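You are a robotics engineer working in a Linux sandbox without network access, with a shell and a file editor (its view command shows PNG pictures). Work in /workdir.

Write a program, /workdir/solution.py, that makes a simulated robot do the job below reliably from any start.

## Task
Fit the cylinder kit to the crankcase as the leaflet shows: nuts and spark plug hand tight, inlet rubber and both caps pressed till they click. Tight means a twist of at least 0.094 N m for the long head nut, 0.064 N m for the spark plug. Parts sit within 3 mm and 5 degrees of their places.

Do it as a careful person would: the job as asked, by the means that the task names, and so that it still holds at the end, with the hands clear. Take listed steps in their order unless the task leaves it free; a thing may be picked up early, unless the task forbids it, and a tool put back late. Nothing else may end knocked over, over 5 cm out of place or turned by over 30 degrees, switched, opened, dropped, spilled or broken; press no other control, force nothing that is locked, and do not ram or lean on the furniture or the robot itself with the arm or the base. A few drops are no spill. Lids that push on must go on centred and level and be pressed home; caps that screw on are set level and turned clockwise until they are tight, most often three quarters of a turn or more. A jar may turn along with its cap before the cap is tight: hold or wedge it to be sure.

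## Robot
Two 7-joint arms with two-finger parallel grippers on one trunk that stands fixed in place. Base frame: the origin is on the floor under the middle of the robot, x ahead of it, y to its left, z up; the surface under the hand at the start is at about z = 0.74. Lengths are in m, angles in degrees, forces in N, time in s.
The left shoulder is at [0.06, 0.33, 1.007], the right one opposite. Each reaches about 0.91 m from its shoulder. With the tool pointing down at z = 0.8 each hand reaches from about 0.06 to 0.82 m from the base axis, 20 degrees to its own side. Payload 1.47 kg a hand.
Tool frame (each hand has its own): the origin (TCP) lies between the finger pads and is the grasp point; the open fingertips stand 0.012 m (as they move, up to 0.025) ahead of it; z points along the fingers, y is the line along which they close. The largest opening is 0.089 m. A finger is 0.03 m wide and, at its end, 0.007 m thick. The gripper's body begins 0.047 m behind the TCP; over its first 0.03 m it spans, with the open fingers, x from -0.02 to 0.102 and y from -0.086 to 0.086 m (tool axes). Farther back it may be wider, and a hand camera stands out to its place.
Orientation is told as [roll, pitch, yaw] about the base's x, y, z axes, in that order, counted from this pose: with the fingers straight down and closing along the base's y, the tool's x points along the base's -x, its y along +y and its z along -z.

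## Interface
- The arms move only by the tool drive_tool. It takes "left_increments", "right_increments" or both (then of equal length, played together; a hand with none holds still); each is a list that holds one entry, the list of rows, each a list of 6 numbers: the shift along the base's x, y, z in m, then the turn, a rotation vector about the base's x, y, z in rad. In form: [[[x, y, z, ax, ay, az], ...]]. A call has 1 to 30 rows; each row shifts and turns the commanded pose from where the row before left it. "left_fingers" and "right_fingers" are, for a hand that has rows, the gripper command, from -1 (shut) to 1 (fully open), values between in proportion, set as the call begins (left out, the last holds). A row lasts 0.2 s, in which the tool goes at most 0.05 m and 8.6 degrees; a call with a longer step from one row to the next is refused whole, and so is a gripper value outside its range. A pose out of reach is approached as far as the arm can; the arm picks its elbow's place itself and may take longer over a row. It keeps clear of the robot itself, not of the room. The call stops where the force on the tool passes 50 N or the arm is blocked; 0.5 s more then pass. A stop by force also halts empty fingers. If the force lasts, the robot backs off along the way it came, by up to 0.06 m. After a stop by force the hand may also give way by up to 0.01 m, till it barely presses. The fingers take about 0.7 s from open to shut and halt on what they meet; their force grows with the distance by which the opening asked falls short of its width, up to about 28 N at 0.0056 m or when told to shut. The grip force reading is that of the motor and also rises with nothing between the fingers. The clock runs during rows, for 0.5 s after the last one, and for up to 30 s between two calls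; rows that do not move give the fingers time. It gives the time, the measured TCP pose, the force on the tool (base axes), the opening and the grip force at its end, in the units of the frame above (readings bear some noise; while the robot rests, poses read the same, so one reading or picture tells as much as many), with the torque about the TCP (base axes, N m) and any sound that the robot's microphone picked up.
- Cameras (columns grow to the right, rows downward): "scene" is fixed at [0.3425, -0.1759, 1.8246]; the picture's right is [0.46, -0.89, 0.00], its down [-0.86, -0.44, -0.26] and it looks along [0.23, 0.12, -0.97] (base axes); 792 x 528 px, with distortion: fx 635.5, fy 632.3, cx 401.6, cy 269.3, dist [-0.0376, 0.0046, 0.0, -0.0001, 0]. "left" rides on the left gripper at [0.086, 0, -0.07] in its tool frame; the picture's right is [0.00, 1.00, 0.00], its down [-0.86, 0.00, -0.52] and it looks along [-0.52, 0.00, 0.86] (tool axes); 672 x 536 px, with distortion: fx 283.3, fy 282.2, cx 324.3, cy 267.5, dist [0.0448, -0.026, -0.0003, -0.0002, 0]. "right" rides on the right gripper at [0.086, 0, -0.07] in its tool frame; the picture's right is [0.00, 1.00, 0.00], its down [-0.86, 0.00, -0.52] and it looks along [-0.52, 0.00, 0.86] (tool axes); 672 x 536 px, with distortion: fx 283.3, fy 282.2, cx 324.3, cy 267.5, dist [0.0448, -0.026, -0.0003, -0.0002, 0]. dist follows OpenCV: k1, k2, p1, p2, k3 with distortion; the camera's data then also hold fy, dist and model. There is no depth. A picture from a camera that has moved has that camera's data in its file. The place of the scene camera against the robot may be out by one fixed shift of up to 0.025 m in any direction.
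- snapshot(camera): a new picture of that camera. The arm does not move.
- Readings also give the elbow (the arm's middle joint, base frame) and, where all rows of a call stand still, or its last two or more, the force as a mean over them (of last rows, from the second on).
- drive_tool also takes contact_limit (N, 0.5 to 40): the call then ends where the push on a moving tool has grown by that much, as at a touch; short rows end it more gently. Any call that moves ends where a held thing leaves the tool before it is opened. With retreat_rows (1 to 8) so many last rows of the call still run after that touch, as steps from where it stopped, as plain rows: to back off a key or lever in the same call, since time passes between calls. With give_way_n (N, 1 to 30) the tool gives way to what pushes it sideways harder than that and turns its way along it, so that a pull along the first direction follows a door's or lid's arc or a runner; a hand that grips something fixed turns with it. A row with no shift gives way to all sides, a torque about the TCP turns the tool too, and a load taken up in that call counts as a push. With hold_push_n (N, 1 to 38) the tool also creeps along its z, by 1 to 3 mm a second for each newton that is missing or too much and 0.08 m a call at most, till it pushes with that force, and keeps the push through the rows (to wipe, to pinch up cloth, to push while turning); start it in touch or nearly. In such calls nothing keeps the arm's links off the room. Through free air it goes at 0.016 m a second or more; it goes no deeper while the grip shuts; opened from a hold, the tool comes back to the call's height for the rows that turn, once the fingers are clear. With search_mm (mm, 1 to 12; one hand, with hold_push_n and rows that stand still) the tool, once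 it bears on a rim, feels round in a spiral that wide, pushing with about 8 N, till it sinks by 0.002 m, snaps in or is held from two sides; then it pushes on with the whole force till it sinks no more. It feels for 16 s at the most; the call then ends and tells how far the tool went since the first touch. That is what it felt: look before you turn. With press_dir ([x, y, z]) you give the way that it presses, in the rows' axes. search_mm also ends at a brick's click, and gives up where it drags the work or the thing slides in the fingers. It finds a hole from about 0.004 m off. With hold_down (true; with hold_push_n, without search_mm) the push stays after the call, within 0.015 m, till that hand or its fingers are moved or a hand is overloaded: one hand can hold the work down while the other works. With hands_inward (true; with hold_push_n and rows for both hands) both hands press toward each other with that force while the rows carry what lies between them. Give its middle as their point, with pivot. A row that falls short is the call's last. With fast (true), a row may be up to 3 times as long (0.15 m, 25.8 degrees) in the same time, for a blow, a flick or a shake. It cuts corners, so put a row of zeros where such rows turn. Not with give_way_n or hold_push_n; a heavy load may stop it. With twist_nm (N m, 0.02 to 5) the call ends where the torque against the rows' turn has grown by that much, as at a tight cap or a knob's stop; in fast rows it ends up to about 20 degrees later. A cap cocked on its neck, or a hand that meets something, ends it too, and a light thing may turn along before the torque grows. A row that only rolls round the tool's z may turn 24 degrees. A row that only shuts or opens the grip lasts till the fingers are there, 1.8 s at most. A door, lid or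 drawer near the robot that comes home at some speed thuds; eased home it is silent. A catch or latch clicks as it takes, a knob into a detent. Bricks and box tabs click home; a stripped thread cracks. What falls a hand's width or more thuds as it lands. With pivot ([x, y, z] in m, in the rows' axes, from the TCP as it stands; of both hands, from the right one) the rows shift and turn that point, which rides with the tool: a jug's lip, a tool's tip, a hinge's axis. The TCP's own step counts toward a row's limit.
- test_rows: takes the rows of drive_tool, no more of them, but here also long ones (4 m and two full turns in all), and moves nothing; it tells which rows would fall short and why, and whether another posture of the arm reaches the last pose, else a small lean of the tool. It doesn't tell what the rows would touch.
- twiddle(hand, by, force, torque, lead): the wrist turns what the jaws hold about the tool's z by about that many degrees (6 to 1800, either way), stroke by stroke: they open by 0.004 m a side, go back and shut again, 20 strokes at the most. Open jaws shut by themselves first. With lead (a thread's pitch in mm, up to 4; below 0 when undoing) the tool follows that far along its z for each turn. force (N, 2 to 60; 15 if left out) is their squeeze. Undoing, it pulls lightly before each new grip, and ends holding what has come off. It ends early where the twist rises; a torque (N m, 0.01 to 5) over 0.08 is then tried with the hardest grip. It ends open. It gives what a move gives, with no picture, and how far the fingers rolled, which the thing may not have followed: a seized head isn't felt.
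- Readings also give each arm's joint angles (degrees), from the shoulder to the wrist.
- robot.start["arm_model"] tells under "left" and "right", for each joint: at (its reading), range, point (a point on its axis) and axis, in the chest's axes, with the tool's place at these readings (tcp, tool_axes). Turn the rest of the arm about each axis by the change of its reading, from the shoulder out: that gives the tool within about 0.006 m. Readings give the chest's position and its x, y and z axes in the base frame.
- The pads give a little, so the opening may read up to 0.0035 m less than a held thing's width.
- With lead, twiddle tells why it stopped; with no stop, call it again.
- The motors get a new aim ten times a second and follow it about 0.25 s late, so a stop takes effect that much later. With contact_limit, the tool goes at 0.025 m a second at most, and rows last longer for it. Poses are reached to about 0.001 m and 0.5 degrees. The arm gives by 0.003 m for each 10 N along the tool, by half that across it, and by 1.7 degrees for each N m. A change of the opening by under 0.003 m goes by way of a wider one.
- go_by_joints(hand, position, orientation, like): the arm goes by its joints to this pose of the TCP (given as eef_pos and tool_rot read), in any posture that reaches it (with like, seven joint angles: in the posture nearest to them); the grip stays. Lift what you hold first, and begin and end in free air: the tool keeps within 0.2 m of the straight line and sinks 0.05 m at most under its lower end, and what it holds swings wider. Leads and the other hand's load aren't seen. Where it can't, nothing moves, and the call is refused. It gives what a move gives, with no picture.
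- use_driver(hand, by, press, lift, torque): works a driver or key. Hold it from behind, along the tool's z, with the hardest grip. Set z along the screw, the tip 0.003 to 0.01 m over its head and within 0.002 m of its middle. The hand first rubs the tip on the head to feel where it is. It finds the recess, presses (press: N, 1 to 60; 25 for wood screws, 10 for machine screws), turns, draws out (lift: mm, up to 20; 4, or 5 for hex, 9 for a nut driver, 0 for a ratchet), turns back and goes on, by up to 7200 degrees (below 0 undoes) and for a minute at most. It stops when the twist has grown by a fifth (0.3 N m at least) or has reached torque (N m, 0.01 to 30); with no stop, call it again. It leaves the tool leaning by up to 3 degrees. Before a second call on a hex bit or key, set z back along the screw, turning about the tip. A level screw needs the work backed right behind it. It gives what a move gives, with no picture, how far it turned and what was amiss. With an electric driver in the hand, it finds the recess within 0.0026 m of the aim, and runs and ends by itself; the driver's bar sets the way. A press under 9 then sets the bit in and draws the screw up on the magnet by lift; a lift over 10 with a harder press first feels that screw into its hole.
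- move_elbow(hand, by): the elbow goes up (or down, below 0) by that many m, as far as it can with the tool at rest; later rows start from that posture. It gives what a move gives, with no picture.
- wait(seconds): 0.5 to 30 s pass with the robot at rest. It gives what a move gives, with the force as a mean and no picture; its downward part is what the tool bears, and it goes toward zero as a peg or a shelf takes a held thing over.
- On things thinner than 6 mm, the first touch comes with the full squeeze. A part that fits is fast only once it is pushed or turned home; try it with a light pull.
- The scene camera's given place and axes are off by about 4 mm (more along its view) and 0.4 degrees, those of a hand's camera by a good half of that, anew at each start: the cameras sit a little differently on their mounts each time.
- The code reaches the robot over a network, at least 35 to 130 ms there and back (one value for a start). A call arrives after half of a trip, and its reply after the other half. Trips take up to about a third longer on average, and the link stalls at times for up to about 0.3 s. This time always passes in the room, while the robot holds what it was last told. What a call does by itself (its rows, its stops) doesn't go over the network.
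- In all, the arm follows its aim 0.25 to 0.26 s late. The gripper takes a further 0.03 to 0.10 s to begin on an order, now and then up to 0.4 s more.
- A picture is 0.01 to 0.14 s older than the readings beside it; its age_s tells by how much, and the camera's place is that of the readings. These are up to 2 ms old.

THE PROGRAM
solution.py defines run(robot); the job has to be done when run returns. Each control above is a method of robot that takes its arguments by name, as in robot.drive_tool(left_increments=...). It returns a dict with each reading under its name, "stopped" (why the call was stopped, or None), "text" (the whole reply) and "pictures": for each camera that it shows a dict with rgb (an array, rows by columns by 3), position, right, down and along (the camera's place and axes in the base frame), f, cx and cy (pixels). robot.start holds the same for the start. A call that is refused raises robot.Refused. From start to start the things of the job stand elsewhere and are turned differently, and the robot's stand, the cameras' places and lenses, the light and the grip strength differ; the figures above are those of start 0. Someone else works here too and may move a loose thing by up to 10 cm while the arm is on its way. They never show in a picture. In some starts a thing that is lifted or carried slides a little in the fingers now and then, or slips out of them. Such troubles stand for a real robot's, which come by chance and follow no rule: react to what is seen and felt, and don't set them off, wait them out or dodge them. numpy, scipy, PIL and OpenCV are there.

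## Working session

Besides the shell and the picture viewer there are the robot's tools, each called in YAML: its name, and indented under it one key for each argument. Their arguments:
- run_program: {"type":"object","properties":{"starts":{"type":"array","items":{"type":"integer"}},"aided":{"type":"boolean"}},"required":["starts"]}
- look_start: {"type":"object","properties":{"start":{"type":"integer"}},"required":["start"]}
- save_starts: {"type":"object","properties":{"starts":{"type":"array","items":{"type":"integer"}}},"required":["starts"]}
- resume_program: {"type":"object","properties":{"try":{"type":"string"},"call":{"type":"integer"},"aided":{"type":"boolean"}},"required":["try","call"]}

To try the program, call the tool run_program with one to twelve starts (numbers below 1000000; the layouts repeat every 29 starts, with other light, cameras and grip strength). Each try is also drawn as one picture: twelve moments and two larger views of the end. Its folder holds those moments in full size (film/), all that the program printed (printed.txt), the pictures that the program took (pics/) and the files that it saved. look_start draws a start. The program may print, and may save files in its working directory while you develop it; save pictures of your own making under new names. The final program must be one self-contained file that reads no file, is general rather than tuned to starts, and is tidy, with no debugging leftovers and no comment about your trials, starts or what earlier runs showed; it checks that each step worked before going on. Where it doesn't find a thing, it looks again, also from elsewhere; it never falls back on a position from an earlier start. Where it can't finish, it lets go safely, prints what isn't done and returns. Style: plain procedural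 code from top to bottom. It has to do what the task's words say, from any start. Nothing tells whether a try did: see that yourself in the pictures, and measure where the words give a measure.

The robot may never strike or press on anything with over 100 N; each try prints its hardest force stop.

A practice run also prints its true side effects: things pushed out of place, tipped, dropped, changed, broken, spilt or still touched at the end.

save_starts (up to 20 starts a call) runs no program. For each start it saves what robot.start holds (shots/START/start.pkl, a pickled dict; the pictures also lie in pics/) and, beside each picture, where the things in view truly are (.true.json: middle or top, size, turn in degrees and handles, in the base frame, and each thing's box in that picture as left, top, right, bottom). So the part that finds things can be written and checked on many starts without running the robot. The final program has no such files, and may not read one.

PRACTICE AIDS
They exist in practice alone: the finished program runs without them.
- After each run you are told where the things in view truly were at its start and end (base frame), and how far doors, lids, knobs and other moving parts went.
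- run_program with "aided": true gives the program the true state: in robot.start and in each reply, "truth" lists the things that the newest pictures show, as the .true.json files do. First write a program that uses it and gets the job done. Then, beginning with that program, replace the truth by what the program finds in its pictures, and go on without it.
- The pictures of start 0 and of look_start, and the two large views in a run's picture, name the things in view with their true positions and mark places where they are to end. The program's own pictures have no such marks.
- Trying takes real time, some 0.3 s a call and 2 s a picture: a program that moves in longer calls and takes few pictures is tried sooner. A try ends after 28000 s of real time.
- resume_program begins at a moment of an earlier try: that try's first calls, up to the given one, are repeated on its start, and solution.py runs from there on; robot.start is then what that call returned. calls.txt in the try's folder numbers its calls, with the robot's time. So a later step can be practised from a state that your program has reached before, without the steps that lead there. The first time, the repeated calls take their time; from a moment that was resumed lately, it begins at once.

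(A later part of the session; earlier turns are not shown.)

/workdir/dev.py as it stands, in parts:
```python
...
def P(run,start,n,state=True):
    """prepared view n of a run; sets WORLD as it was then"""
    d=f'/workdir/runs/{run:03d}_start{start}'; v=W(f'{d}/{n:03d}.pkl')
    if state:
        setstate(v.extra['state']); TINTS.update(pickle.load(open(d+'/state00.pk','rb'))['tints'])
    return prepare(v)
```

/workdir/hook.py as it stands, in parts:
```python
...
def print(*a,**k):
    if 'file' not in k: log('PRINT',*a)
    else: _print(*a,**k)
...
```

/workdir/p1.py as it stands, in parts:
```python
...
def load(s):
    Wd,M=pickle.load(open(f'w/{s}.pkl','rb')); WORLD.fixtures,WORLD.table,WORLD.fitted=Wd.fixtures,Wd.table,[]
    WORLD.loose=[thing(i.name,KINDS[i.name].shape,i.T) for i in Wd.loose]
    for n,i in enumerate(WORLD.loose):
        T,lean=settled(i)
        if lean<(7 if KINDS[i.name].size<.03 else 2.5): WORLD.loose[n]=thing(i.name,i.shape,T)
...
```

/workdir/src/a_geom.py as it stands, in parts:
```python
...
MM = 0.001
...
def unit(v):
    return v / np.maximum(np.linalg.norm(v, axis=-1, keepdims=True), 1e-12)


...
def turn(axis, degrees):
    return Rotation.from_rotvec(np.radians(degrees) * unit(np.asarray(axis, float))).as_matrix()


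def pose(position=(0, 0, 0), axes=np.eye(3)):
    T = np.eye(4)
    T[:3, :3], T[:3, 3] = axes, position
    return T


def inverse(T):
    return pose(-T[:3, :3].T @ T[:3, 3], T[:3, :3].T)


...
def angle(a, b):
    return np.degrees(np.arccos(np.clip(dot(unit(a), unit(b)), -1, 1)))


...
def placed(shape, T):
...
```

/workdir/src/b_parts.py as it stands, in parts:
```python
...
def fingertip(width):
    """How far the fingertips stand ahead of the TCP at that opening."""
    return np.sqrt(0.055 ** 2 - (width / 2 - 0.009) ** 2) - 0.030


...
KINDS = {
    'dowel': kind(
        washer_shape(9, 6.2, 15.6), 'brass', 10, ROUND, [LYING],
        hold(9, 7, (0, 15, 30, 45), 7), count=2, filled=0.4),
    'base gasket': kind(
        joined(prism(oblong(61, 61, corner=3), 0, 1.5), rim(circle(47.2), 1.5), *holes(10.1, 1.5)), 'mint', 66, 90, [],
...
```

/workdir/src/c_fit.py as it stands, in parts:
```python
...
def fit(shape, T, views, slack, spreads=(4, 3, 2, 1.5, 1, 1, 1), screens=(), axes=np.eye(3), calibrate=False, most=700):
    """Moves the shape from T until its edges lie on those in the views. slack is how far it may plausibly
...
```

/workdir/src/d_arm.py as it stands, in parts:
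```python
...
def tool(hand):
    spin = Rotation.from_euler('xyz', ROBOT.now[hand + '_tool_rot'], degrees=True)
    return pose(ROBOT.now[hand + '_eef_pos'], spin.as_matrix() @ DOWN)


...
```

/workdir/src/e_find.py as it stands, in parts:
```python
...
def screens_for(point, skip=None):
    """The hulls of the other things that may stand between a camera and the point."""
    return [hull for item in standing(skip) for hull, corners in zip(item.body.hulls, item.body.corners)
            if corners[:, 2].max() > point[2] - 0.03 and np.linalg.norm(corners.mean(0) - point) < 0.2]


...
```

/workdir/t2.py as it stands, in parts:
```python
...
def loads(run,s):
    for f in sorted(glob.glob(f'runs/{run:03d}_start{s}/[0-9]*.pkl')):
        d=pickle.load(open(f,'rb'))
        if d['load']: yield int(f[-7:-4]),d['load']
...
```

```bash
cd /workdir && cat src/i_handle.py src/j_insert.py src/k_main.py
```

```text
# ---------------------------------------------------------------- taking up and setting down

SQUEEZE, PINCH = 6.5 * MM, 3 * MM                              # how far inside a part's width the fingers are sent


def forget(item):
    WORLD.loose = [other for other in WORLD.loose if other is not item]


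def settled(item):
    """The pose nearest to the part's own in which it rests on level ground, and by how much it leans out of that."""
    kind = KINDS[item.name]
    ups = np.array([turn(Z, a) @ rest[2] for rest in kind.rests for a in range(0, 360, kind.symmetry)]) @ item.T[:3, :3].T
    up, centre = ups[ups[:, 2].argmax()], pose(middle(item))
    T = centre @ pose(axes=turn(np.cross(up, Z), angle(up, Z))) @ inverse(centre) @ item.T
    return T, angle(T[:3, 2], item.T[:3, 2]) if kind.symmetry <= 60 else angle(up, Z)


def measured(item, views):
    """The part as the views show it, near where it was last seen. One that barely seems to lean rests level."""
    kind, screens = KINDS[item.name], screens_for(middle(item), item)
    spin = 0.01 if kind.symmetry == ROUND else 8
    found = fit(kind.shape, item.T, views, (3, 3, 3, 6, 6, spin), screens=screens, axes=item.T[:3, :3])
    level, lean = settled(thing(item.name, kind.shape, found.T))
    if lean < (7 if kind.size < 0.03 else 2.5):
        yaw = spin if angle(level[:3, 2], Z) < 1 else 8
        found = fit(kind.shape, level, views, (3, 3, 3, 0.01, 0.01, yaw), (2, 1.5, 1, 1), screens)
    return rated(item.name, found, views)


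def look_closely(item, hand, yaw):
    """Measures the part afresh. If it is not clearly where it was, whatever is most like it nearby takes its place."""
    point = middle(item)
    use(hand)
    views = close_views(hand, point, yaw, 0.18, item)
    if not views:
        raise Trouble(f'the {item.name} cannot be seen from near by')
    forget(item)
    found = [measured(item, views), candidate(item.name, point, views)]
    if max(other.score for other in found if other) < 0.4:
        found += [candidate(item.name, spot, views) for spot in seeds(item.name, views, list(map(unexplained, views)), 5)]
    known = len(WORLD.loose)
    accept([measured(other, views) for other in found if other and other.score > 0.1])
    for other in WORLD.loose[known:]:
        other.views = views if np.linalg.norm(middle(other) - point) < 0.04 else []
    if len(WORLD.loose) == known:
        WORLD.mistaken.append(item)
        WORLD.lost = hand, point


def line_up(hand, goal, back, **options):
    """Comes to the goal from back, in stages. Each corrects a smaller share of what is amiss,
    so that the arm's scatter averages out."""
    for stage in range(4):
        here = tool(hand)
        miss = difference(shifted(goal, back * (1 - stage / 4)), here)
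        aim = shifted(nudged(here, miss / (stage + 1)), -back / 4)
        if drive(hand, steps_between(here, aim, 3 * MM) + STILL, **options):
            break


def lower(hand, depth, push, pace=MM):
    """Goes straight down; tells whether a push of that force stopped it."""
    rows = max(round(depth / pace), 1)
    return bool(drive(hand, [np.r_[-depth / rows * Z, 0, 0, 0]] * rows + STILL, contact_limit=push))


def lift(hand, height):
    glide(hand, shifted(tool(hand), height * Z), 0.008)


def holding(hand):
    return abs(opening(hand) - LOAD[hand].hold.width + MM) < 4 * MM and ROBOT.now[hand + '_grasp_force'] > 1


def take_up(plan):
    """Takes the part as planned, after a last look at it from just behind."""
    item, hand, hold = plan.item, plan.hand, plan.hold
    grip, back = inverse(item.T) @ plan.take.T @ hold.tool, approach(KINDS[item.name], hold)
    use(hand)
    travel(hand, item.T @ grip @ pose([0, 0, -back]), min(hold.width + SPARE, WIDE))
    view, views, item.views = prepare(photograph(hand)), item.views, []
    seen, screens = measured(item, [*views, view]), screens_for(middle(item), item)
    if best_views([view], middle(item), screens) and not still_there(seen, view, screens):
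        raise Trouble(f'the {item.name} is no longer where it was')
    goal = seen.T @ grip
    line_up(hand, goal, -back * goal[:3, 2], contact_limit=5)
    off = difference(inverse(tool(hand)) @ goal, np.eye(4))
    if np.linalg.norm(off[:3]) > 2.5 * MM:
        glide(hand, goal @ pose([0, 0, -back]), 0.008)
        raise Trouble(f'the fingers met something on their way to the {item.name}')
    if hold.grazes:
        set_fingers(hand, hold.width + 3.5 * MM)
        lower(hand, 4 * MM, 2, 0.5 * MM)
        drive(hand, 4 * STILL, hold_push_n=6)
    set_fingers(hand, hold.width - (PINCH if hold.grazes else SQUEEZE))
    off = difference(inverse(tool(hand)) @ goal, np.eye(4)) * [1, 0, 1, 0, 1, 0]
    LOAD[hand] = Record(item=item, hold=hold, T=nudged(np.eye(4), off) @ inverse(hold.tool), origin=goal @ inverse(hold.tool))
    if not holding(hand):
        LOAD[hand] = None
        set_fingers(hand, hold.width + SPARE)
        glide(hand, goal @ pose([0, 0, -back]), 0.008)
        raise Trouble(f'the fingers missed the {item.name}')
    forget(item)
    lift(hand, 0.025)
    if not holding(hand):
        raise Trouble('the part slipped from the fingers')


def still_there(item, view, screens):
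    return rated(item.name, fit(item.shape, item.T, [view], (0.3,) * 6, (1.5, 1), screens), [view]).score > 0.1


def held(hand):
    """The pose of the part in the hand."""
    return tool(hand) @ LOAD[hand].T


def check_load(hand):
    """Measures from a picture how far the part has slid or swung between the pads. Gives the picture."""
    load, view = LOAD[hand], photograph(hand)
    if not holding(hand):
        raise Trouble('the part slipped from the fingers')
    pads = tool(hand) @ pose([0, 0, fingertip(load.hold.width) - 5 * MM])
    own = inverse(pads) @ held(hand)
    shape, across = placed(load.item.shape, own), unit(np.cross(pads[:3, 1], Z))
    axes, screens = np.c_[across, pads[:3, 1], np.cross(across, pads[:3, 1])], screens_for(held(hand)[:3, 3])
    firm = fit(shape, pads, [view], (0.15, 0.15, 0.4, 0.1, 0.1, 0.1), (1.5, 1, 1), screens, axes)
    moves = [pose(-slid * MM * pads[2, :3]) for slid in (0, 2.5, 5, 7.5, 10)] + [pose(axes=turn(Y, a)) for a in (-12, -6, 6, 12)]
    loose = max((fit(shape, pads @ move, [view], (0.4, 0.15, 2, 0.2, 3, 0.2), (2, 1.5, 1, 1, 1), screens, axes) for move in moves),
                key=lambda found: found.evidence)
    slid, swung = pads[2, 3] - loose.T[2, 3], angle(loose.T[:3, 2], pads[:3, 2])
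    if loose.evidence > 1.15 * max(firm.evidence, 0) + 4 and (slid > 0.7 * MM or slid < -2 * MM or swung > 3):
        load.T = inverse(tool(hand)) @ loose.T @ own
    return view


def let_go(hand):
    """Opens the fingers and draws them up clear of the part."""
    load = LOAD[hand]
    tips = carry(tool(hand), box_corners(gripper_boxes(load.hold.width)[:2]))[..., 2].min()
    top = carry(held(hand), np.vstack(load.item.shape.corners))[:, 2].max()
    LOAD[hand] = None
    set_fingers(hand, min(load.hold.width + SPARE, WIDE))
    lift(hand, min(top - tips + 0.012, 0.045))


def set_down(hand, T):
    """Sets the part down, feeling for what it is to stand on."""
    item = LOAD[hand].item
    travel(hand, shifted(T, 0.03 * Z) @ inverse(LOAD[hand].T))
    check_load(hand)
    line_up(hand, shifted(T, 6 * MM * Z) @ inverse(LOAD[hand].T), 0.024 * Z, contact_limit=5)
    lower(hand, 8 * MM, 3)
    WORLD.loose.append(thing(item.name, item.shape, held(hand)))
    let_go(hand)


def free_hands():
    """After trouble: puts what a hand still holds back where it came from, and notes where a part went missing."""
    for hand in LOAD:
        for _ in range(2):
            if LOAD[hand] and holding(hand):
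                with suppress(Trouble):
                    set_down(hand, LOAD[hand].origin)
        if LOAD[hand]:
            WORLD.lost = hand, held(hand)[:3, 3]
            with suppress(Trouble):
                if holding(hand):
                    lower(hand, 0.3, 4, 3 * MM)
                    let_go(hand)
            LOAD[hand] = None
# ---------------------------------------------------------------- putting a part in

HOVER = 12 * MM                                                # how far over its first touch a part is lined up


def seat_of(step, hand, view=None):
    """The part's place as that hand measures it: on the crankcase, in line with the part that guides it."""
    crankcase = CRANKCASE_SEEN[hand]
    guide = next((item for item in WORLD.fitted if item.name == step.guide), None)
    if not guide:
        return crankcase @ step.seat
    T = crankcase @ guide.on_crankcase
    if view:
        screens = [*screens_for(T[:3, 3], guide), *placed(LOAD[hand].item.shape, held(hand)).hulls]
        T = fit(guide.shape, T, [view], (0.3, 0.3, 0.05, 0.05, 0.05, 0.5), (2, 1.5, 1, 1), screens).T
    return shifted(crankcase @ step.seat, (T[:3, 3] - crankcase[:3, 3]) * [1, 1, 0])


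def feel_in(hand, push):
    """Feels round for the hole under a part that bears on a rim; tells whether the part is then held in it."""
    return 'sank' in (drive(hand, 3 * STILL, hold_push_n=max(push, 4), search_mm=3, press_dir=[0, 0, -1]) or '')


def sink(hand, step, seat, rise):
    """Lowers the part till it is that far over its seat or bears there, feeling its way where it catches.
    Tells whether it is in."""
    height = lambda: held(hand)[2, 3] - seat[2, 3]
    end = rise if rise and not step.thread else rise - 2.5 * MM
    far_enough = max(rise + (2.8 if step.clicks else 1.1) * MM, min(step.drop, step.entry - 4 * MM))
    for _ in range(3):
        for level, pace, more in ((step.entry - 4 * MM, MM, 0), (end + 0.018, 2.5 * MM, 5), (end, MM, 2)):
            depth = height() - max(level, end)
            if depth > 0.5 * MM and lower(hand, depth, step.push + more, pace):
                break
        if height() < far_enough:
            return True
        before, caught = height(), feel_in(hand, step.push)
        if height() < far_enough or height() > before - MM:
            break
    return height() < max(far_enough, step.entry + (1 if caught else -3) * MM)


def centre_over(hand, seat, play):
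    """Bobs the hand until the part comes to rest right over its seat."""
    for _ in range(8):
        miss = (seat - held(hand))[:3, 3] * [1, 1, 0]
        if np.linalg.norm(miss) > play:
            drive(hand, [np.r_[0.4 * miss + 1.5 * MM * Z, 0, 0, 0], np.r_[-1.5 * MM * Z, 0, 0, 0]] + STILL)


def screw_in(hand, thread):
    """Turns the part until the twist is reached. One that gets tight far too soon is taken off again."""
    rolled = 0
    for _ in range(5):
        reply = call('twiddle', hand=hand, by=1800, lead=thread.pitch, force=15, torque=thread.twist)
        rolled += reply['fingers rolled']
        if 'torque asked for' in (reply['stopped'] or ''):
            if rolled / 360 * thread.pitch * MM > 3.5 * MM:
                return True
            call('twiddle', hand=hand, by=-min(rolled + 720, 1800), lead=-thread.pitch, force=25)
            raise Trouble('the thread did not run freely')
    return False


def put_in(step, plan):
    """Takes the held part to its place and fits it. Tells whether it was felt or heard to be fast there."""
    hand, load = plan.hand, LOAD[plan.hand]
    spin = inverse(step.seat) @ plan.leave.T
    travel(hand, shifted(seat_of(step, hand) @ spin, (step.entry + HOVER) * Z) @ inverse(load.T))
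    seat = seat_of(step, hand, check_load(hand)) @ spin
    if angle((load.T @ load.hold.tool)[:3, 2], Z) > (4 if step.thread else 10):
        raise Trouble(f'the {step.name} has swung between the fingers')
    line_up(hand, shifted(seat, (step.entry + 2 * MM) * Z) @ inverse(load.T), (HOVER - 2 * MM) * Z, contact_limit=6)
    ROBOT.clicked = False
    if not sink(hand, step, seat, step.thread.start if step.thread else plan.leave.rise):
        raise Trouble(f'the {step.name} does not go in')
    if step.play or plan.leave.rise > step.entry:
        centre_over(hand, seat, step.play or 0.4 * MM)
    for _ in range(2):
        if step.clicks and not ROBOT.clicked:
            lower(hand, 6 * MM, 16)
    tight = screw_in(hand, step.thread) if step.thread else True
    let_go(hand)
    return ROBOT.clicked if step.clicks else tight


def press_home(step, item):
    """Presses the part from above with shut fingers."""
    presses = hold(0, np.vstack(item.shape.corners)[:, 2].max() / MM, (0, 15, 25), spins=range(0, 180, 30))
    ways = ways_in(step, for_both_hands(presses), item)
    if not ways:
        raise Trouble(f'the {step.name} cannot be pressed from above')
    hand, i = min(ways, key=lambda key: ways[key].cost)
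    top = seat_of(step, hand) @ inverse(step.seat) @ ways[hand, i].T @ presses[i].tool
    use(hand)
    travel(hand, shifted(top, 0.025 * Z), 0)
    line_up(hand, shifted(top, 0.01 * Z), 0.015 * Z, contact_limit=6)
    lower(hand, 0.025, 22)
    lift(hand, 0.025)


def sighted(step, seat, views):
    """The best fit of the part at or over its place."""
    kind, screens = KINDS[step.name], screens_for(seat[:3, 3])
    heights = np.arange(0, min(step.entry, 12 * MM) + MM, 3 * MM)
    guesses = [shifted(seat, height * Z) @ pose(axes=turn(Z, yaw))
               for height in heights for yaw in ((0, 20, 40) if step.thread else (0,))]
    return max((fit(kind.shape, T, views, (0.5, 0.5, 2, 3, 3, 4), (2, 1.5, 1, 1, 1), screens) for T in guesses),
               key=lambda found: found.evidence)


def seated(step, found, seat):
    high = abs(found.T[2, 3] - seat[2, 3]) > (2.5 if step.thread else 2) * MM
    return found.score > 0.18 and not high and angle(found.T[:3, 2], Z) < 4.5


def inspect(step, hand):
    """Looks at the part's place: from where the hand is and, as long as there is doubt, from other sides."""
    seat, kind = seat_of(step, hand), KINDS[step.name]
    points = carry(seat, kind.shape.edges[::len(kind.shape.edges) // 60 + 1, :3])
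    views = [prepare(photograph(hand))]
    found = sighted(step, seat, views)
    for yaw, sure in ((bearings(hand, tool(hand))[5], 0.4), (190, 0.18)):
        if not seated(step, found, seat) or found.score < sure:
            views += close_views(hand, points, yaw, 0.17, elevations=(55, 70, 45, 35))
            found = sighted(step, seat, views)
    item = thing(step.name, kind.shape, found.T, found.score)
    item.seated, item.on_crankcase = seated(step, found, seat), inverse(CRANKCASE_SEEN[hand]) @ found.T
    return item
# ---------------------------------------------------------------- the job

def confirm(step, hand, fast):
    """Tells whether the part is home. One that is at its place but not home counts as loose again."""
    item = inspect(step, hand)
    if item.seated and step.clicks and not fast:
        press_home(step, item)
        fast = True
    if item.seated and (fast or not step.thread and item.score > 0.3):
        WORLD.fitted.append(item)
        return True
    if item.score > 0.25:
        WORLD.loose.append(item)
    else:
        WORLD.lost = hand, item.T[:3, 3]
    return False


def carry_out(plan, tried):
    """Looks at the part if the hand has yet to, else moves it. Tells whether it is then fitted."""
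    step = step_for(plan.item)
    try:
        if not seen_by(plan.hand, plan.item):
            look_closely(plan.item, plan.hand, bearings(plan.hand, plan.take.T @ plan.hold.tool)[5])
            return False
        tried[plan.key] += 1
        take_up(plan)
        if plan.direct:
            return confirm(step, plan.hand, put_in(step, plan))
        set_down(plan.hand, plan.leave.T)
        return False
    except Trouble:
        tried[plan.hand] += 1
        raise


def free_up(items, tried):
    """For parts that offer no hold: takes a closer look at one, or moves what is in its way."""
    for item in items:
        if not item.views:
            return look_closely(item, min(SHOULDER, key=lambda hand: bearings(hand, item.T)[0]), 180)
    plan = best_plan([other for item in items for other in in_the_way(item)], tried)
    if not plan:
        tried['attempts'] += 4
        for item in items:
            item.views = []
        raise Trouble('there is no hold for it')
    carry_out(plan, tried)


def advance(step, tried):
    """Does the next thing that the step needs; tells whether that completed it."""
    if WORLD.lost:
        (hand, point), WORLD.lost = WORLD.lost, None
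        if np.linalg.norm((point - seat_of(step, hand)[:3, 3])[:2]) < 0.03 and confirm(step, hand, False):
            return True
        WORLD.lost = None
        if missing(step.name):
            look_round(hand, point)
    items = [item for item in WORLD.loose if item.name == step.name]
    if not items:
        tried['attempts'] += 4
        return search(step.name)
    plan = best_plan(items, tried)
    return carry_out(plan, tried) if plan else free_up(items, tried)


def clear_engine(tried):
    """Sets aside a part that the engine would shut in; tells whether there is none left."""
    plan = best_plan(filter(shut_in, WORLD.loose), tried)
    return not plan or carry_out(plan, tried)


def persist(what, attempt, most=24):
    """Repeats the attempt until it tells that it is done, and tidies up after each trouble."""
    tried = Counter()
    while tried['attempts'] < most:
        tried['attempts'] += 1
        try:
            if attempt(tried):
                return True
        except Trouble as trouble:
            print(f'{what}: {trouble}; trying again')
            free_hands()
    return False


def fit_part(step):
    if not persist(step.name, partial(advance, step)):
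        raise Trouble(f'the {step.name} could not be fitted')


def run(robot):
    ROBOT.link, ROBOT.now = robot, robot.start
    try:
        take_stand()
        survey()
        persist('making room', clear_engine, 8)
        for step in STEPS:
            fit_part(step)
        for step, item in zip(STEPS, WORLD.fitted):
            if step.clicks and ROBOT.popped and step.name != 'inlet rubber':
                press_home(step, item)
    except Trouble as trouble:
        print(f'Stopped: {trouble}. Not fitted:', ', '.join(step.name for step in STEPS[len(WORLD.fitted):]))
    for hand in SHOULDER:
        with suppress(Trouble):
            travel(hand, parking(hand))
```

```bash
cd /workdir && cat hook.py x9.py lg.py mk.sh ed.py
```

```text
# ---- development hooks (not part of the solution)
import pickle, time, re
np.set_printoptions(precision=1,suppress=True,linewidth=200)
DEV=Record(f=None,n=0,tag='',save=True,calls=0)
def log(*a):
    if DEV.f is None: DEV.f=open('log.txt','w')
    print('%4.0f'%(ROBOT.now.get('clock',0) if ROBOT.now else 0),*a,file=DEV.f,flush=True)
def show(T): return '%s y%.0f t%.1f'%(np.round(T[:3,3]*1000,1),heading(T[:3,0]),angle(T[:3,2],Z))
def mmdeg(d): return d*np.repeat([1000,57.3],3)
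def _wrap(name):
    def deco(f):
        orig=globals()[name]; globals()[name]=lambda *a,**k: f(orig,*a,**k)
    return deco
def _bare(i): return Record(name=i.name,T=i.T,score=i.score,on_crankcase=getattr(i,'on_crankcase',None))
def _state():
    return dict(fixtures={k:_bare(v) for k,v in WORLD.fixtures.items()},loose=[_bare(i) for i in WORLD.loose],fitted=[_bare(i) for i in WORLD.fitted],table=WORLD.table,mount=dict(MOUNT_ERROR),seen=dict(CRANKCASE_SEEN),tints=dict(TINTS),calls=DEV.calls)
@_wrap('photograph')
def _(o,hand):
    view=o(hand); DEV.n+=1; DEV.calls+=1; view.name='%03d'%DEV.n
    ok,jpg=cv2.imencode('.png',view.rgb.astype(np.uint8),[cv2.IMWRITE_PNG_COMPRESSION,1]); L=LOAD[hand]
    st=_state(); st.pop('tints')
    pickle.dump(dict(png=jpg,hand=hand,given=view.given,focal=view.focal,centre=view.centre,dist=view.dist,width=opening(hand),mount=MOUNT_ERROR[hand],tag=DEV.tag,state=st,load=L and (L.item.name,L.T,L.hold)),open(view.name+'.pkl','wb'))
    return view
@_wrap('call')
def _(o,control,**a):
    DEV.calls+=1; open('last.txt','w').write('%s %d %s %s'%(time.ctime(),DEV.calls,control,a))
    try: return o(control,**a)
    finally:
        t=ROBOT.now['text']; st=ROBOT.now['stopped']; h=re.findall(r'heard: [^\n]*',t)
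        if h or (st and 'as much as was asked' not in st and 'search_mm' not in a and control!='twiddle'): log('   !',control,h,(st or '')[:110])
        if control=='twiddle': log('   twiddle',ROBOT.now.get('fingers rolled'),ROBOT.now.get('strokes'),(st or '')[:70],'z %.1f'%((tool(a['hand'])[2,3]-DECK)*1000))
@_wrap('travel')
def _(o,hand,goal,width=None):
    try: o(hand,goal,width)
    finally:
        j,st,el,wr=posture(hand,tool(hand)); e=np.array(ROBOT.now[hand+'_elbow'])-el; m=difference(goal,tool(hand))
        if np.linalg.norm(e)>0.12 or ROBOT.now['stopped'] or not arrived(hand,goal):
            log('   travel',hand,(goal[:3,3]*1000).round(),'miss',mmdeg(m),'elbow off %.0f'%(np.linalg.norm(e)*1000),np.array(ROBOT.now[hand+'_joint angles']).round(),j.round())
@_wrap('survey')
def _(o):
    o(); log('survey',' '.join('%s %.2f'%(k[:5],v.score) for k,v in WORLD.fixtures.items()),'|',' '.join('%s %.0f'%(i.name.split()[-1][:4],i.score*100) for i in WORLD.loose),'| missing',[n for n in KINDS if missing(n)],'| L-R',mmdeg(difference(CRANKCASE_SEEN['left'],CRANKCASE_SEEN['right']))[[0,1,2,5]])
@_wrap('search')
def _(o,name):
    n=DEV.n; o(name); log('  search',name,'views',n+1,DEV.n,'missing',[n for n in KINDS if missing(n)])
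@_wrap('look_round')
def _(o,hand,point):
    n=DEV.n; o(hand,point); log('  search near views',n+1,DEV.n,'missing',[n for n in KINDS if missing(n)])
@_wrap('fit_part')
def _(o,step):
    k=[i for i,s in enumerate(STEPS) if s is step][0]; log('==',k,step.name,'call',DEV.calls); pickle.dump(_state(),open('state%02d.pk'%k,'wb')); o(step)
@_wrap('look_closely')
def _(o,item,hand,yaw):
    o(item,hand,yaw); new=[i for i in WORLD.loose if i.name==item.name][-1:]
    log('  look',item.name[-6:],hand[0],'#%d'%DEV.n,'was %.2f'%item.score,*['now %.2f %s moved %s'%(i.score,show(i.T),(middle(i)-middle(item))*1000) for i in new],'LOST' if WORLD.lost else '')
@_wrap('still_there')
def _(o,item,view,screens):
    DEV.still=rated(item.name, fit(item.shape, item.T, [view], (0.3,) * 6, (1.5, 1), screens), [view]).score; return o(item,view,screens)
@_wrap('take_up')
def _(o,plan):
    DEV.still=-1; h=plan.hand; tl=lambda T: angle((T@plan.hold.tool)[:3,2],-Z)
    log('  plan',h[0],'hold',plan.key[1],'cost %.1f tilt %.0f>%.0f'%(plan.cost,tl(plan.take.T),tl(plan.leave.T)),'rise %.0f'%(plan.leave.rise*1e3) if plan.direct else 'STAGE '+show(plan.leave.T))
    try: o(plan)
    finally:
        L=LOAD[h]; log('  take #%d still %.2f w %.1f'%(DEV.n,DEV.still,opening(h)*1000),*(['shift',(L.origin[:3,3]-plan.take.T[:3,3])*1000,'off',mmdeg(difference(L.T@L.hold.tool,np.eye(4)))[[0,2,4]]] if L else []))
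@_wrap('check_load')
def _(o,hand):
    a=LOAD[hand].T; v=o(hand)
    if a is not LOAD[hand].T: log('  load #%d SLID'%DEV.n,mmdeg(difference(LOAD[hand].T,a))[[0,1,2,4]],'w %.1f'%(opening(hand)*1000))
    return v
@_wrap('seat_of')
def _(o,step,hand,view=None):
    T=o(step,hand,view)
    if view:
        DEV.seat=T
    return T
def _where(hand):
    return '%s F %s'%((held(hand)[:3,3]-DEV.seat[:3,3])*1000,force(hand)) if LOAD[hand] and hasattr(DEV,'seat') else ''
@_wrap('lower')
def _(o,hand,depth,push,pace=MM):
    r=o(hand,depth,push,pace); log('   lower %.0f'%(depth*1000),'STOP' if r else '',_where(hand)); return r
@_wrap('feel_in')
def _(o,hand,push):
    r=o(hand,push); log('   feel',_where(hand),(ROBOT.now['stopped'] or '')[30:70]); return r
@_wrap('centre_over')
def _(o,hand,seat,play):
    n=DEV.calls; o(hand,seat,play); log('   centre',DEV.calls-n,_where(hand))
@_wrap('press_home')
def _(o,step,item):
    log('  PRESS',step.name); o(step,item)
@_wrap('sighted')
def _(o,step,seat,views):
    f=o(step,seat,views); log('  sight #%d n%d %.2f'%(DEV.n,len(views),f.score),(f.T[:3,3]-seat[:3,3])*1000,'tilt %.1f'%angle(f.T[:3,2],Z),'ok' if seated(step,f,seat) else 'NOT SEATED'); return f
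@_wrap('put_in')
def _(o,step,plan):
    r=o(step,plan)
    if not r: log('  NOT FAST')
    return r
_print=print
def print(*a,**k):
    if 'file' not in k: log('PRINT',*a)
    else: _print(*a,**k)
def restore(path):
    s=pickle.load(open(path,'rb')); shapes={'crankcase':CRANKCASE,'left board':LEFT_BOARD,'right board':RIGHT_BOARD,'leaflet':LEAFLET,**{k:v.shape for k,v in KINDS.items()}}
    def full(b):
        t=thing(b.name,shapes[b.name],b.T,b.score); t.on_crankcase=b.on_crankcase; return t
    WORLD.fixtures={k:full(v) for k,v in s['fixtures'].items()}; WORLD.loose=list(map(full,s['loose'])); WORLD.fitted=list(map(full,s['fitted'])); WORLD.table=s['table']
    MOUNT_ERROR.update(s['mount']); CRANKCASE_SEEN.update(s['seen']); TINTS.update(s['tints']); DEV.calls=s['calls']

# ---- dev batch: short nut threads, provoked drops, go on after a failed step
import random
NDROPS=(1,1)
for _s in STEPS:
    if _s.name=='nut': _s.seat=shifted(_s.seat,4.9*MM*Z); _s.entry-=4.9*MM; _s.thread=Record(pitch=1,twist=.15,start=1*MM)
@_wrap('screw_in')
def _(o,hand,thread):
    if thread.pitch!=1: return o(hand,thread)
    call('twiddle',hand=hand,by=360,lead=1,force=15,torque=.15); return True
@_wrap('take_stand')
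def _(o):
    DEV.rng=r=random.Random(str(ROBOT.now['left_eef_pos'])+str(ROBOT.now['right_eef_pos'])+str(os.getpid()))
    DEV.drop=set(r.sample([2,4,6,8],NDROPS[0])+r.sample([0,1,3,5,10,12,14,15,16,17,18],NDROPS[1])); log('will drop',DEV.drop); o()
import os
@_wrap('take_up')
def _(o,plan):
    o(plan); k=len(WORLD.fitted); h=plan.hand
    if k in DEV.drop and plan.direct:
        DEV.drop.discard(k); here=tool(h); d=(WORLD.fixtures['crankcase'].T-here)[:3,3]*[1,1,0]
        T=shifted(here,d*DEV.rng.uniform(.1,.55)+DEV.rng.uniform(.02,.1)*Z)
        T=shifted(T,max(0,.012-headroom(skyline(15),T,hand_points(h,WIDE)))*Z)
        travel(h,T); log('  DROP',show(held(h))); set_fingers(h,WIDE); raise Trouble('DEV drop')
@_wrap('fit_part')
def _(o,step):
    try: o(step)
    except Trouble as t:
        log('FAILED STEP',step.name)
        if step.name in ('barrel','head'): raise
        for it in [i for i in WORLD.loose if i.name==step.name][:not missing(step.name)]:
            forget(it); WORLD.fixtures['left %d'%len(WORLD.fitted)]=it
        it=thing(step.name,KINDS[step.name].shape,WORLD.fixtures['crankcase'].T@step.seat); it.on_crankcase=step.seat; WORLD.fitted.append(it); WORLD.lost=None
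# compact view of run logs: python3 lg.py RUN [start...] ; shows only steps with something unusual unless -a
import sys,glob,re,os
args=[a for a in sys.argv[1:] if a[0]!='-']; run=args[0]
for d in sorted(glob.glob(f'runs/{run}_start*'),key=lambda d:int(d.split('start')[1])):
    s=d.split('start')[1]
    if args[1:] and s not in args[1:]: continue
    L=open(d+'/log.txt').read().split('\n'); blocks=[[]]
    for l in L:
        if ' == ' in l: blocks.append([])
        if l: blocks[-1].append(l)
    print(f'##### {s} (layout {int(s)%29}) steps {len(blocks)-1}', '' if len(blocks)<2 else blocks[-1][-1][:5])
    for b in blocks:
        t='\n'.join(b)
        if b is blocks[0]:
            if 'missing []' not in t or len(b)>1 or '-a' in sys.argv: print(t[:700])
        elif '-a' in sys.argv or re.search(r'PRINT|PRESS|pop|thud|crack|NOT FAST|FAILED|travel|search|LOST|! \w+ \[\]',t) or ('NOT SEATED' in b[-1]) or t.count(' plan ')>2 or ('-s' in sys.argv and 'STAGE' in t):
            print('\n'.join(l[:170] for l in (b if len(b)<=40 else b[:30]+['...']+b[-6:])))
#!/bin/bash
# experiment build: src pieces + hooks + given file
cd /workdir; cat src/[a-y]_*.py hook.py "$@" > solution.py
def sub(f,a,b,n=1):
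    f='/workdir/src/'+f if not f.startswith('/') else f
    s=open(f).read(); assert a in s,(f,a); open(f,'w').write(s.replace(a,b) if n==0 else s.replace(a,b,n))
def redef(f,name,new):
    """replace the top-level def of that name"""
    import re
    f='/workdir/src/'+f; s=open(f).read(); m=re.search(r'^def %s\(.*?(?=\n\n\n|\Z)'%name,s,re.S|re.M); assert m,(f,name)
    tail=s[m.end():]; open(f,'w').write(s[:m.start()]+new.strip('\n')+(tail if tail else '\n') if new.strip() else s[:m.start()]+tail.lstrip('\n'))
```

```bash
cd /workdir && for f in runs/02[457]_start*/log.txt; do echo "## $f"; awk '/ == /{step=$3" "$4" "$5} /SLID/{print step": "$0; c=3; next} c>0{print "      "$0; c--}' $f | cut -c1-150 | grep -v "^ *[0-9]* *\(travel\)" | head -24; done; cat v2.py
```

```text
## runs/024_start31/log.txt
## runs/024_start38/log.txt
## runs/024_start40/log.txt
## runs/024_start41/log.txt
## runs/025_start59/log.txt
## runs/025_start61/log.txt
## runs/025_start62/log.txt
## runs/025_start66/log.txt
5 head call:  454   load #66 SLID [ 0.2 -0.   5.4  0.1] w 26.0
       460    lower 7  [ 0.1  0.1 18.2] F [ 0.1 -0.3 -2.9]
       461    lower 3  [ 0.   0.2 15.3] F [ 0.   0.  -2.3]
       465    lower 18  [0.1 0.5 0.4] F [ 1.1 -0.8  1.3]
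7 washer call:  536   load #78 SLID [-0.  -0.   1.7 -0.6] w 13.9
       541    centre 1 [-0.2  0.3 11.6] F [-1.4  0.4 -0.2]
       543   sight #79 n1 0.53 [0.1 0.1 1.3] tilt 0.3 ok
       543 == 8 washer call 374
## runs/027_start100/log.txt
17 inlet rubber: 1778   load #175 SLID [-1.4  0.1 -1.3 -3.6] w 28.7
      1786    lower 8 STOP [124.4 240.3 -72.8] F [-0.4 -0.2 -0.5]
      1804   look rubber l #177 was 1.00 now 0.59 [692.7 237.8 749.2] y5 t17.8 moved [-1.9  0.5 -1.3] 
      1804   plan l hold 18 cost 1.8 tilt 9>15 rise 0
## runs/027_start101/log.txt
6 washer call:  535   load #74 SLID [ 0.4 -0.  -2.  11.1] w 14.2
       535 PRINT washer: the washer has swung between the fingers; trying again
6 washer call:  538   load #75 SLID [ -0.7   0.    1.9 -11.5] w 14.2
       546    lower 8 STOP [ -72.  -214.9 -158.5] F [0.5 0.6 0.2]
       557   look washer r #77 was 0.59 now 0.80 [ 445.2 -286.3  757.5] y-0 t0.0 moved [ 0.2 -0.3  0.5] 
       557   plan r hold 1 cost 2.6 tilt 30>30 rise 9
6 washer call:  576   load #79 SLID [ 0.2  0.  -2.  -6.5] w 13.8
       582    lower 4 STOP [-0.2  0.6  9.4] F [0.4 0.6 0.5]
       585   sight #80 n1 0.40 [0.7 0.1 4.5] tilt 0.4 NOT SEATED
       593   sight #82 n3 0.63 [0.3 0.2 0.4] tilt 0.6 ok
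18 inlet cap: 1273   load #149 SLID [-0.6  0.1  0.3 -4.7] w 34.9
      1279    lower 6  [-0.7 -0.1  6. ] F [-0.3  0.6  0.9]
      1282    lower 9  [-0.1  0.3  0.7] F [-2.2  0.   4.9]
      1284    ! drive_tool ['heard: snap'] 
## runs/027_start102/log.txt
12 nut call: 3847   load #723 SLID [0.9 0.  0.8 1.8] w 13.1
      3854    lower 8 STOP [-148.8  -58.2 -182.8] F [ 0.1  0.9 -0.3]
      3868   look nut r #725 was 1.00 now 0.52 [ 515.4 -116.7  740. ] y47 t0.0 moved [-0.7  1.   0.8] 
      3868   plan r hold 0 cost 0.1 tilt 0>0 rise 0
## runs/027_start103/log.txt
1 dowel call:  321   load #36 SLID [-0.   0.  -0.3 -6.9] w 8.4
       327    lower 6  [-0.7 -0.4 96.5] F [-0.9  2.6  1.1]
       332    lower 57  [-1.1 -0.  40.2] F [-1.8  2.  -0.1]
       337    lower 19  [-1.4 -0.  20.4] F [-0.9  2.2  1.4]
5 head call:  564   load #65 SLID [0.7 0.2 4.3 0.4] w 26.0
       570    lower 6  [ 0.9  0.3 19.7] F [ 0.1  0.  -2.6]
       571    lower 4  [ 0.6  0.8 16.3] F [-0.1 -0.8 -2.2]
       576    lower 19  [0.5 0.7 0.2] F [-1.7 -1.8  2.7]
18 inlet cap: 1689   load #167 SLID [-0.3  0.   0.9 -3. ] w 34.9
      1695    lower 6  [-0.6  0.6  5.2] F [ 0.1 -1.4  0. ]
      1698    lower 8  [-0.2  0.8  0.9] F [-0.7 -1.1  4.4]
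      1700    ! drive_tool ['heard: snap'] 
# python3 v2.py run start views... : held part overlay (as planned)
from dev import *
run,start=map(int,sys.argv[1:3]); ims=[]
for n in map(int,sys.argv[3:]):
    v=P(run,start,n); L=v.extra['load']
    if L: name,T,h=L; T=v.tool@T; ims.append(overlay(v,[(SHAPES[name],T)],T[:3,3],max(.045,KINDS[name].size*1.8),330,gain=1.4))
    else:
        c=carry(v.tool,[0,0,.04]); ims.append(overlay(v,[(i.shape,i.T) for i in WORLD.loose],c,.08,330,gain=1.4))
save('a',grid(ims,4))
```

```bash
cd /workdir && cat dev.py | head -80; cat smoke.py; cat mock.py
```

```text
# development helpers: exec the src pieces into this namespace
import glob,pickle,os,time,sys
for _f in sorted(glob.glob('/workdir/src/[a-y]_*.py')): exec(compile(open(_f).read(),_f,'exec'))
SHAPES={k:v.shape for k,v in KINDS.items()}
np.set_printoptions(precision=4,suppress=True,linewidth=200)
def V(f,hand=None):
    pic,r=pickle.load(open(f,'rb')); h=hand or r.get('hand') or ('left' if 'sl' in f else 'right')
    v=make_view(pic,h); v.r=r; v.pic_given=v.given; v.given=pose(r[h+'_eef_pos'],Rotation.from_euler('xyz',r[h+'_tool_rot'],degrees=True).as_matrix()@np.diag([-1,1,-1.]))@CAMERA_MOUNT; v.name=f.split('/')[-1][:-4]
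    v.gripper=gripper_shape(v.given@inverse(CAMERA_MOUNT),r[h+'_width'])
    return v
def save(n,rgb): cv2.imwrite(f'/workdir/v/{n}.png',np.ascontiguousarray(rgb[...,::-1]))
def grid(ims,n):
    ims=ims+[ims[0]*0]*(-len(ims)%n); return np.vstack([np.hstack(ims[i:i+n]) for i in range(0,len(ims),n)])
def overlay(v,items,c,size,out=400,screens=(),gain=1.0,flip=True,label=''):
    c=np.array(c,float); u,w=project(v,c); half=size/2*v.focal[0]/carry(inverse(camera(v)),c)[2]; z=out/2/half
    A=np.float32([[-z,0,z*(u+half)],[0,-z,z*(w+half)]])
    im=cv2.warpAffine(np.clip(255*(v.rgb/255)**(1/gain),0,255).astype(np.uint8),A,(out,out),flags=cv2.INTER_CUBIC)
    for sh,T in items:
        e=sh.edges[visible_edges(sh,T,v,screens,most=3000)]
        if not len(e): continue
        _,_,off,m=match_edges(v,e,T,1.0)
        uv=project(v,carry(T,e[:,:3]))@A[:,:2].T+A[:,2]
        for p,k in zip(uv,m): cv2.circle(im,tuple(np.round(p*4).astype(int)),3,(0,255,255) if k>0.4 else (255,0,255),-1,cv2.LINE_AA,2)
    cv2.putText(im,getattr(v,'name','')+label,(5,15),0,0.5,(255,255,0),1); return im
def measure(build,par,free,T,views,slack,spreads=(3,2,2,1.5,1.5,1,1,1,1),calibrate=False,screens=(),prior=3.0):
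    """joint fit of pose, named sizes and (optionally) mount errors"""
    par=dict(par); p0=dict(par); start=T; hands=sorted({v.hand for v in views}) if calibrate else []
    n=6+len(free)+6*len(hands)
    sig=np.r_[np.array(slack)*np.repeat([MM,np.radians(1)],3),[prior]*len(free),([3*MM]*3+[np.radians(.4)]*3)*len(hands)]
    for sp in spreads:
        sh=build(Record(**par)); D=[(build(Record(**{**par,k:par[k]+1e-5})).edges[:,:3]-sh.edges[:,:3])/1e-5 for k in free]
        H=np.diag(sig**-2.); g=-H@np.concatenate([difference(T,start),[par[k]-p0[k] for k in free]]+[difference(MOUNT_ERROR[h],np.eye(4)) for h in hands]); ms=[];os_=[]
        for v in views:
            rows=visible_edges(sh,T,v,screens,most=1500); e=sh.edges[rows]
            if not len(e): continue
            pts,nm,off,m=match_edges(v,e,T,sp); pull=nm*v.focal/pts[:,2:]; pull=np.c_[pull,-dot(pull,pts[:,:2])/pts[:,2]]
            w=pull@camera(v)[:3,:3].T; J=np.zeros((len(e),n)); J[:,:3]=w; J[:,3:6]=np.cross(e[:,:3]@T[:3,:3].T,w)
            for i,d in enumerate(D): J[:,6+i]=dot(d[rows]@T[:3,:3].T,w)
            if hands:
                i=6+len(free)+6*hands.index(v.hand); J[:,i:i+6]=np.c_[-pull,-np.cross(pts,pull)]
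            W=J.T*m/(2+sp**2); H+=W@J; g+=W@off; ms.append(m); os_.append(off)
        s=np.linalg.solve(H,g); T=nudged(T,s[:6])
        for i,k in enumerate(free): par[k]+=s[6+i]
        for i,h in enumerate(hands): MOUNT_ERROR[h]=nudged(MOUNT_ERROR[h],s[6+len(free)+6*i:][:6])
    sd=np.sqrt(np.diag(np.linalg.inv(H))); m=np.concatenate(ms); o=np.concatenate(os_)
    print('score %.3f rms %.3f'%(m.mean(),np.sqrt((m*o*o).sum()/m.sum())),show(T),' '.join(f'{k}={par[k]:.2f}'+(f'(±{sd[6+i]:.1f})' if sd[6+i]>0.15 else '') for i,k in enumerate(free)))
    for h in hands: print(h,'mount',difference(MOUNT_ERROR[h],np.eye(4))*np.repeat([1000,57.3],3))
    return par,T
def show(T): return 'pos %s yaw %.1f tilt %.1f'%(np.round(T[:3,3]*1000,1),heading(T[:3,0]),angle(T[:3,2],Z))
def W(f):
    """view saved by hook.py"""
    d=pickle.load(open(f,'rb')); rgb=cv2.imdecode(d['png'],1)
    v=make_view(dict(rgb=rgb,right=X,down=Y,along=Z,position=0*X,f=d['focal'][0],fy=d['focal'][1],cx=d['centre'][0],cy=d['centre'][1],dist=d['dist']),d['hand'])
    v.given=d['given']; v.tool=v.given@inverse(CAMERA_MOUNT); v.gripper=gripper_shape(v.tool,d['width']); v.name=f.split('/')[-1][:-4]; v.mount=d['mount']; v.tag=d.get('tag'); v.extra=d
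    return v
SHAPES.update({'crankcase':CRANKCASE,'left board':LEFT_BOARD,'right board':RIGHT_BOARD,'leaflet':LEAFLET})
def full(b):
    t=thing(b.name,SHAPES[b.name],b.T,b.score); t.on_crankcase=b.on_crankcase; return t
def setstate(s):
    WORLD.fixtures={k:full(v) for k,v in s['fixtures'].items()}; WORLD.loose=list(map(full,s['loose'])); WORLD.fitted=list(map(full,s['fitted'])); WORLD.table=s['table']
    MOUNT_ERROR.update(s['mount']); CRANKCASE_SEEN.update(s['seen']); TINTS.update(s.get('tints',{}))
def P(run,start,n,state=True):
    """prepared view n of a run; sets WORLD as it was then"""
    d=f'/workdir/runs/{run:03d}_start{start}'; v=W(f'{d}/{n:03d}.pkl')
    if state:
        setstate(v.extra['state']); TINTS.update(pickle.load(open(d+'/state00.pk','rb'))['tints'])
    return prepare(v)
# logic smoke test with a kinematic mock and faked perception
import sys,os,pickle,numpy as np
os.makedirs('/tmp/smoke',exist_ok=True); os.chdir('/tmp/smoke')
import glob
G={'__name__':'sol'}
for f in sorted(glob.glob('/workdir/src/[a-y]_*.py')): exec(compile(open(f).read(),f,'exec'),G)
src=open('/workdir/mock.py').read().split("if __name__")[0].replace('from dev import *','')
exec(src,G)
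exec('''
import pickle
Mock.twiddle=lambda s,**a: s.read(**{'fingers rolled':2000},stopped='the twist at the wrist rose to the torque asked for')
def photograph(hand):
    T=tool(hand)
    return Record(hand=hand,rgb=np.zeros((536,672,3),np.float32),given=T@CAMERA_MOUNT,focal=np.array([283.,283]),centre=np.array([330.,268]),dist=np.zeros(5),gripper=gripper_shape(T,opening(hand)),free=np.ones((536,672)))
def prepare(v): return v
def fit(shape,T,*a,**k): return Record(T=T,score=.8,evidence=1)
def colour_share(*a): return 1
def candidate(*a): return None
def holding(h): return True
def survey():
    Wd,M=pickle.load(open(f'/workdir/w/{START}.pkl','rb')); WORLD.fixtures,WORLD.table,WORLD.fitted=Wd.fixtures,Wd.table,[]
    WORLD.loose=[thing(i.name,KINDS[i.name].shape,i.T,i.score) for i in Wd.loose]
    CRANKCASE_SEEN.update(left=WORLD.fixtures['crankcase'].T,right=WORLD.fixtures['crankcase'].T)
''',G)
exec(compile(open('/workdir/hook.py').read().replace("pickle.dump(dict(png","0 and pickle.dump(dict(png"),'hook','exec'),G)
for s in sys.argv[1:]:
    G['START']=int(s); m=G['Mock'](); G['run'](m); print(s,'sim time',m.t,'calls',G['DEV'].calls,'pics',G['DEV'].n)
from dev import *
class Mock:
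    class Refused(Exception): pass
    def __init__(s):
        s.T={'left':pose([.41,.2,1.03],DOWN),'right':pose([.36,-.15,1.1],DOWN)}; s.w={'left':.089,'right':.089}; s.t=0; s.start=s.read(); s.trace=[]
    def read(s,**k):
        d={'stopped':None,'text':'','clock':s.t}
        for h,T in s.T.items():
            j,st,el,wr=posture(h,T)
            d.update({h+'_eef_pos':T[:3,3].copy(),h+'_tool_rot':Rotation.from_matrix(T[:3,:3]@DOWN).as_euler('xyz',degrees=True),h+'_width':s.w[h],h+'_wrist_force':np.zeros(3),h+'_elbow':el,h+'_joint angles':j})
        d.update(k); return d
    def drive_tool(s,**a):
        for h in s.T:
            if h+'_increments' in a:
                rows=a[h+'_increments'][0]; assert 1<=len(rows)<=30
                if h+'_fingers' in a: s.w[h]=(a[h+'_fingers']+1)*.0445
                for r in rows:
                    r=np.array(r); assert np.linalg.norm(r[:3])<=.05 and np.degrees(np.linalg.norm(r[3:]))<=8.6,r
                    s.T[h]=nudged(s.T[h],r); s.t+=.2; s.trace.append((h,s.T[h],s.w[h]))
        s.t+=.6; return s.read()
    def go_by_joints(s,hand,position,orientation,like):
        s.T[hand]=pose(position,Rotation.from_euler('xyz',orientation,degrees=True).as_matrix()@DOWN); s.t+=3; return s.read()
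if __name__=='__main__':
    import dev
    dev.photograph=lambda h: Record(hand=h); dev.prepare=lambda v:v; dev.fit=lambda sh,T,*a,**k: Record(T=T,score=1)
    for n in range(29):
        W,M=pickle.load(open(f'w/{n}.pkl','rb')); WORLD.fixtures={}; WORLD.table=None; WORLD.loose=[]
        m=Mock(); ROBOT.link,ROBOT.now=m,m.start; take_stand(); m.trace=[]; t=time.time(); vs=overview(); t0=m.t
        WORLD.fixtures,WORLD.table=W.fixtures,W.table
        k=[len(calibrate(h,vs)) for h in ('right','left')]
        P=[posture(h,T) for h,T,w in m.trace]; J=np.array([p[0] for p in P])
        print(n,k,'t %.0f %.0f cpu %.1f'%(t0,m.t,time.time()-t),'stretch %.3f'%max(p[1] for p in P),'j5 %.0f j6 %.0f..%.0f j7 %.0f'%(abs(J[:,4]).max(),J[:,5].min(),J[:,5].max(),abs(J[:,6]).max()))
```

```bash
cd /workdir && export OMP_NUM_THREADS=1 OPENBLAS_NUM_THREADS=1 && cat > c4.py <<'E'
# check_load statistics over saved held-part views
from dev import *
import re
out=[]
for d in sorted(glob.glob('runs/02[57]_start*')):
    run,start=int(d[5:8]),int(d.split('start')[1])
    if not os.path.exists(d+'/state00.pk'): continue
    for f in sorted(glob.glob(d+'/[0-9][0-9][0-9].pkl')):
        raw=pickle.load(open(f,'rb'))
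        if not raw['load']: continue
        v=P(run,start,int(f[-7:-4])); name,LT,h=raw['load']; heldT=v.tool@LT
        pads=v.tool@pose([0,0,fingertip(h.width)-5*MM]); own=inverse(pads)@heldT
        shape,across=placed(KINDS[name].shape,own),unit(np.cross(pads[:3,1],Z))
        axes,screens=np.c_[across,pads[:3,1],np.cross(across,pads[:3,1])],screens_for(heldT[:3,3])
        firm=fit(shape,pads,[v],(0.15,0.15,0.4,0.1,0.1,0.1),(1.5,1,1),screens,axes)
        moves=[pose(-s*MM*pads[2,:3]) for s in (0,2.5,5,7.5,10)]+[pose(axes=turn(Y,a)) for a in (-12,-6,6,12)]
        loose=max((fit(shape,pads@m,[v],(0.4,0.15,2,0.2,3,0.2),(2,1.5,1,1,1),screens,axes) for m in moves),key=lambda f:f.evidence)
        slid,sw=pads[2,3]-loose.T[2,3],angle(loose.T[:3,2],pads[:3,2])
        trig=loose.evidence>1.15*max(firm.evidence,0)+4 and (slid>.7*MM or slid<-2*MM or sw>3)
        out.append((name,start,v.name,firm.evidence,firm.score,loose.evidence,loose.score,slid*1000,sw,trig))
pickle.dump(out,open('w/loads.pk','wb'))
for n in KINDS:
    r=[o for o in out if o[0]==n]
    print(n,len(r),'firm ev med %.0f score med %.2f min %.2f'%(np.median([o[3] for o in r]),np.median([o[4] for o in r]),min(o[4] for o in r)))
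    for o in r:
        if o[-1] or o[5]>1.15*max(o[3],0)+3: print('    %s #%s firm %.0f %.2f loose %.0f %.2f slid %.1f sw %.1f %s'%o[1:])
E
time python3 c4.py
```

```text
dowel 15 firm ev med 8 score med 0.38 min 0.00
    59 #020 firm 8 0.39 loose 15 0.53 slid -1.0 sw 0.2 False
    66 #020 firm 2 0.22 loose 7 0.35 slid -1.3 sw 1.0 False
    100 #024 firm 4 0.28 loose 12 0.49 slid -1.0 sw 0.9 False
    102 #024 firm 6 0.32 loose 11 0.44 slid -1.0 sw 0.5 False
    103 #036 firm 11 0.43 loose 21 0.26 slid 1.0 sw 6.9 True
base gasket 7 firm ev med 101 score med 0.60 min 0.48
    100 #045 firm 117 0.65 loose 141 0.74 slid 0.6 sw 0.7 False
barrel 7 firm ev med 141 score med 0.66 min 0.55
    66 #039 firm 104 0.55 loose 123 0.62 slid -0.1 sw 0.1 False
head gasket 6 firm ev med 102 score med 0.66 min 0.63
head 6 firm ev med 201 score med 0.49 min 0.10
    66 #066 firm 53 0.14 loose 235 0.66 slid 5.4 sw 0.1 True
    100 #083 firm 168 0.46 loose 265 0.58 slid -0.2 sw 0.2 False
    103 #065 firm 31 0.10 loose 246 0.58 slid 4.3 sw 0.5 True
washer 26 firm ev med 16 score med 0.50 min 0.06
    59 #073 firm 15 0.43 loose 20 0.61 slid -0.7 sw 0.8 False
    66 #078 firm 7 0.34 loose 21 0.65 slid 1.7 sw 0.6 True
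    101 #074 firm 3 0.21 loose 9 0.17 slid 0.4 sw 11.1 True
    101 #075 firm 7 0.31 loose 20 0.60 slid -0.7 sw 11.5 True
    101 #079 firm 1 0.19 loose 20 0.60 slid -0.7 sw 6.5 True
nut 29 firm ev med 9 score med 0.32 min 0.17
    59 #101 firm 5 0.26 loose 10 0.31 slid -0.9 sw 0.8 False
    66 #114 firm 13 0.41 loose 18 0.47 slid -0.3 sw 1.8 False
    102 #713 firm 8 0.31 loose 15 0.37 slid -1.1 sw 0.8 False
    102 #718 firm 5 0.25 loose 10 0.32 slid -0.5 sw 2.3 False
    102 #723 firm 13 0.41 loose 23 0.56 slid 1.2 sw 1.8 True
    103 #124 firm 9 0.34 loose 14 0.43 slid 0.2 sw 2.4 False
spark plug 6 firm ev med 40 score med 0.45 min 0.36
plug cap 5 firm ev med 42 score med 0.62 min 0.47
reed block 5 firm ev med 50 score med 0.51 min 0.45
inlet rubber 7 firm ev med 59 score med 0.44 min 0.38
    100 #174 firm 57 0.41 loose 79 0.53 slid -0.8 sw 1.7 False
    100 #175 firm 42 0.38 loose 63 0.52 slid -0.4 sw 3.6 True
    103 #162 firm 46 0.38 loose 60 0.45 slid -0.3 sw 0.6 False
inlet cap 4 firm ev med 31 score med 0.49 min 0.44
    101 #149 firm 25 0.44 loose 35 0.52 slid 0.3 sw 4.7 True
    103 #167 firm 27 0.46 loose 40 0.55 slid 0.9 sw 3.0 True
real	0m14.344s
user	0m11.507s
sys	0m0.564s
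```

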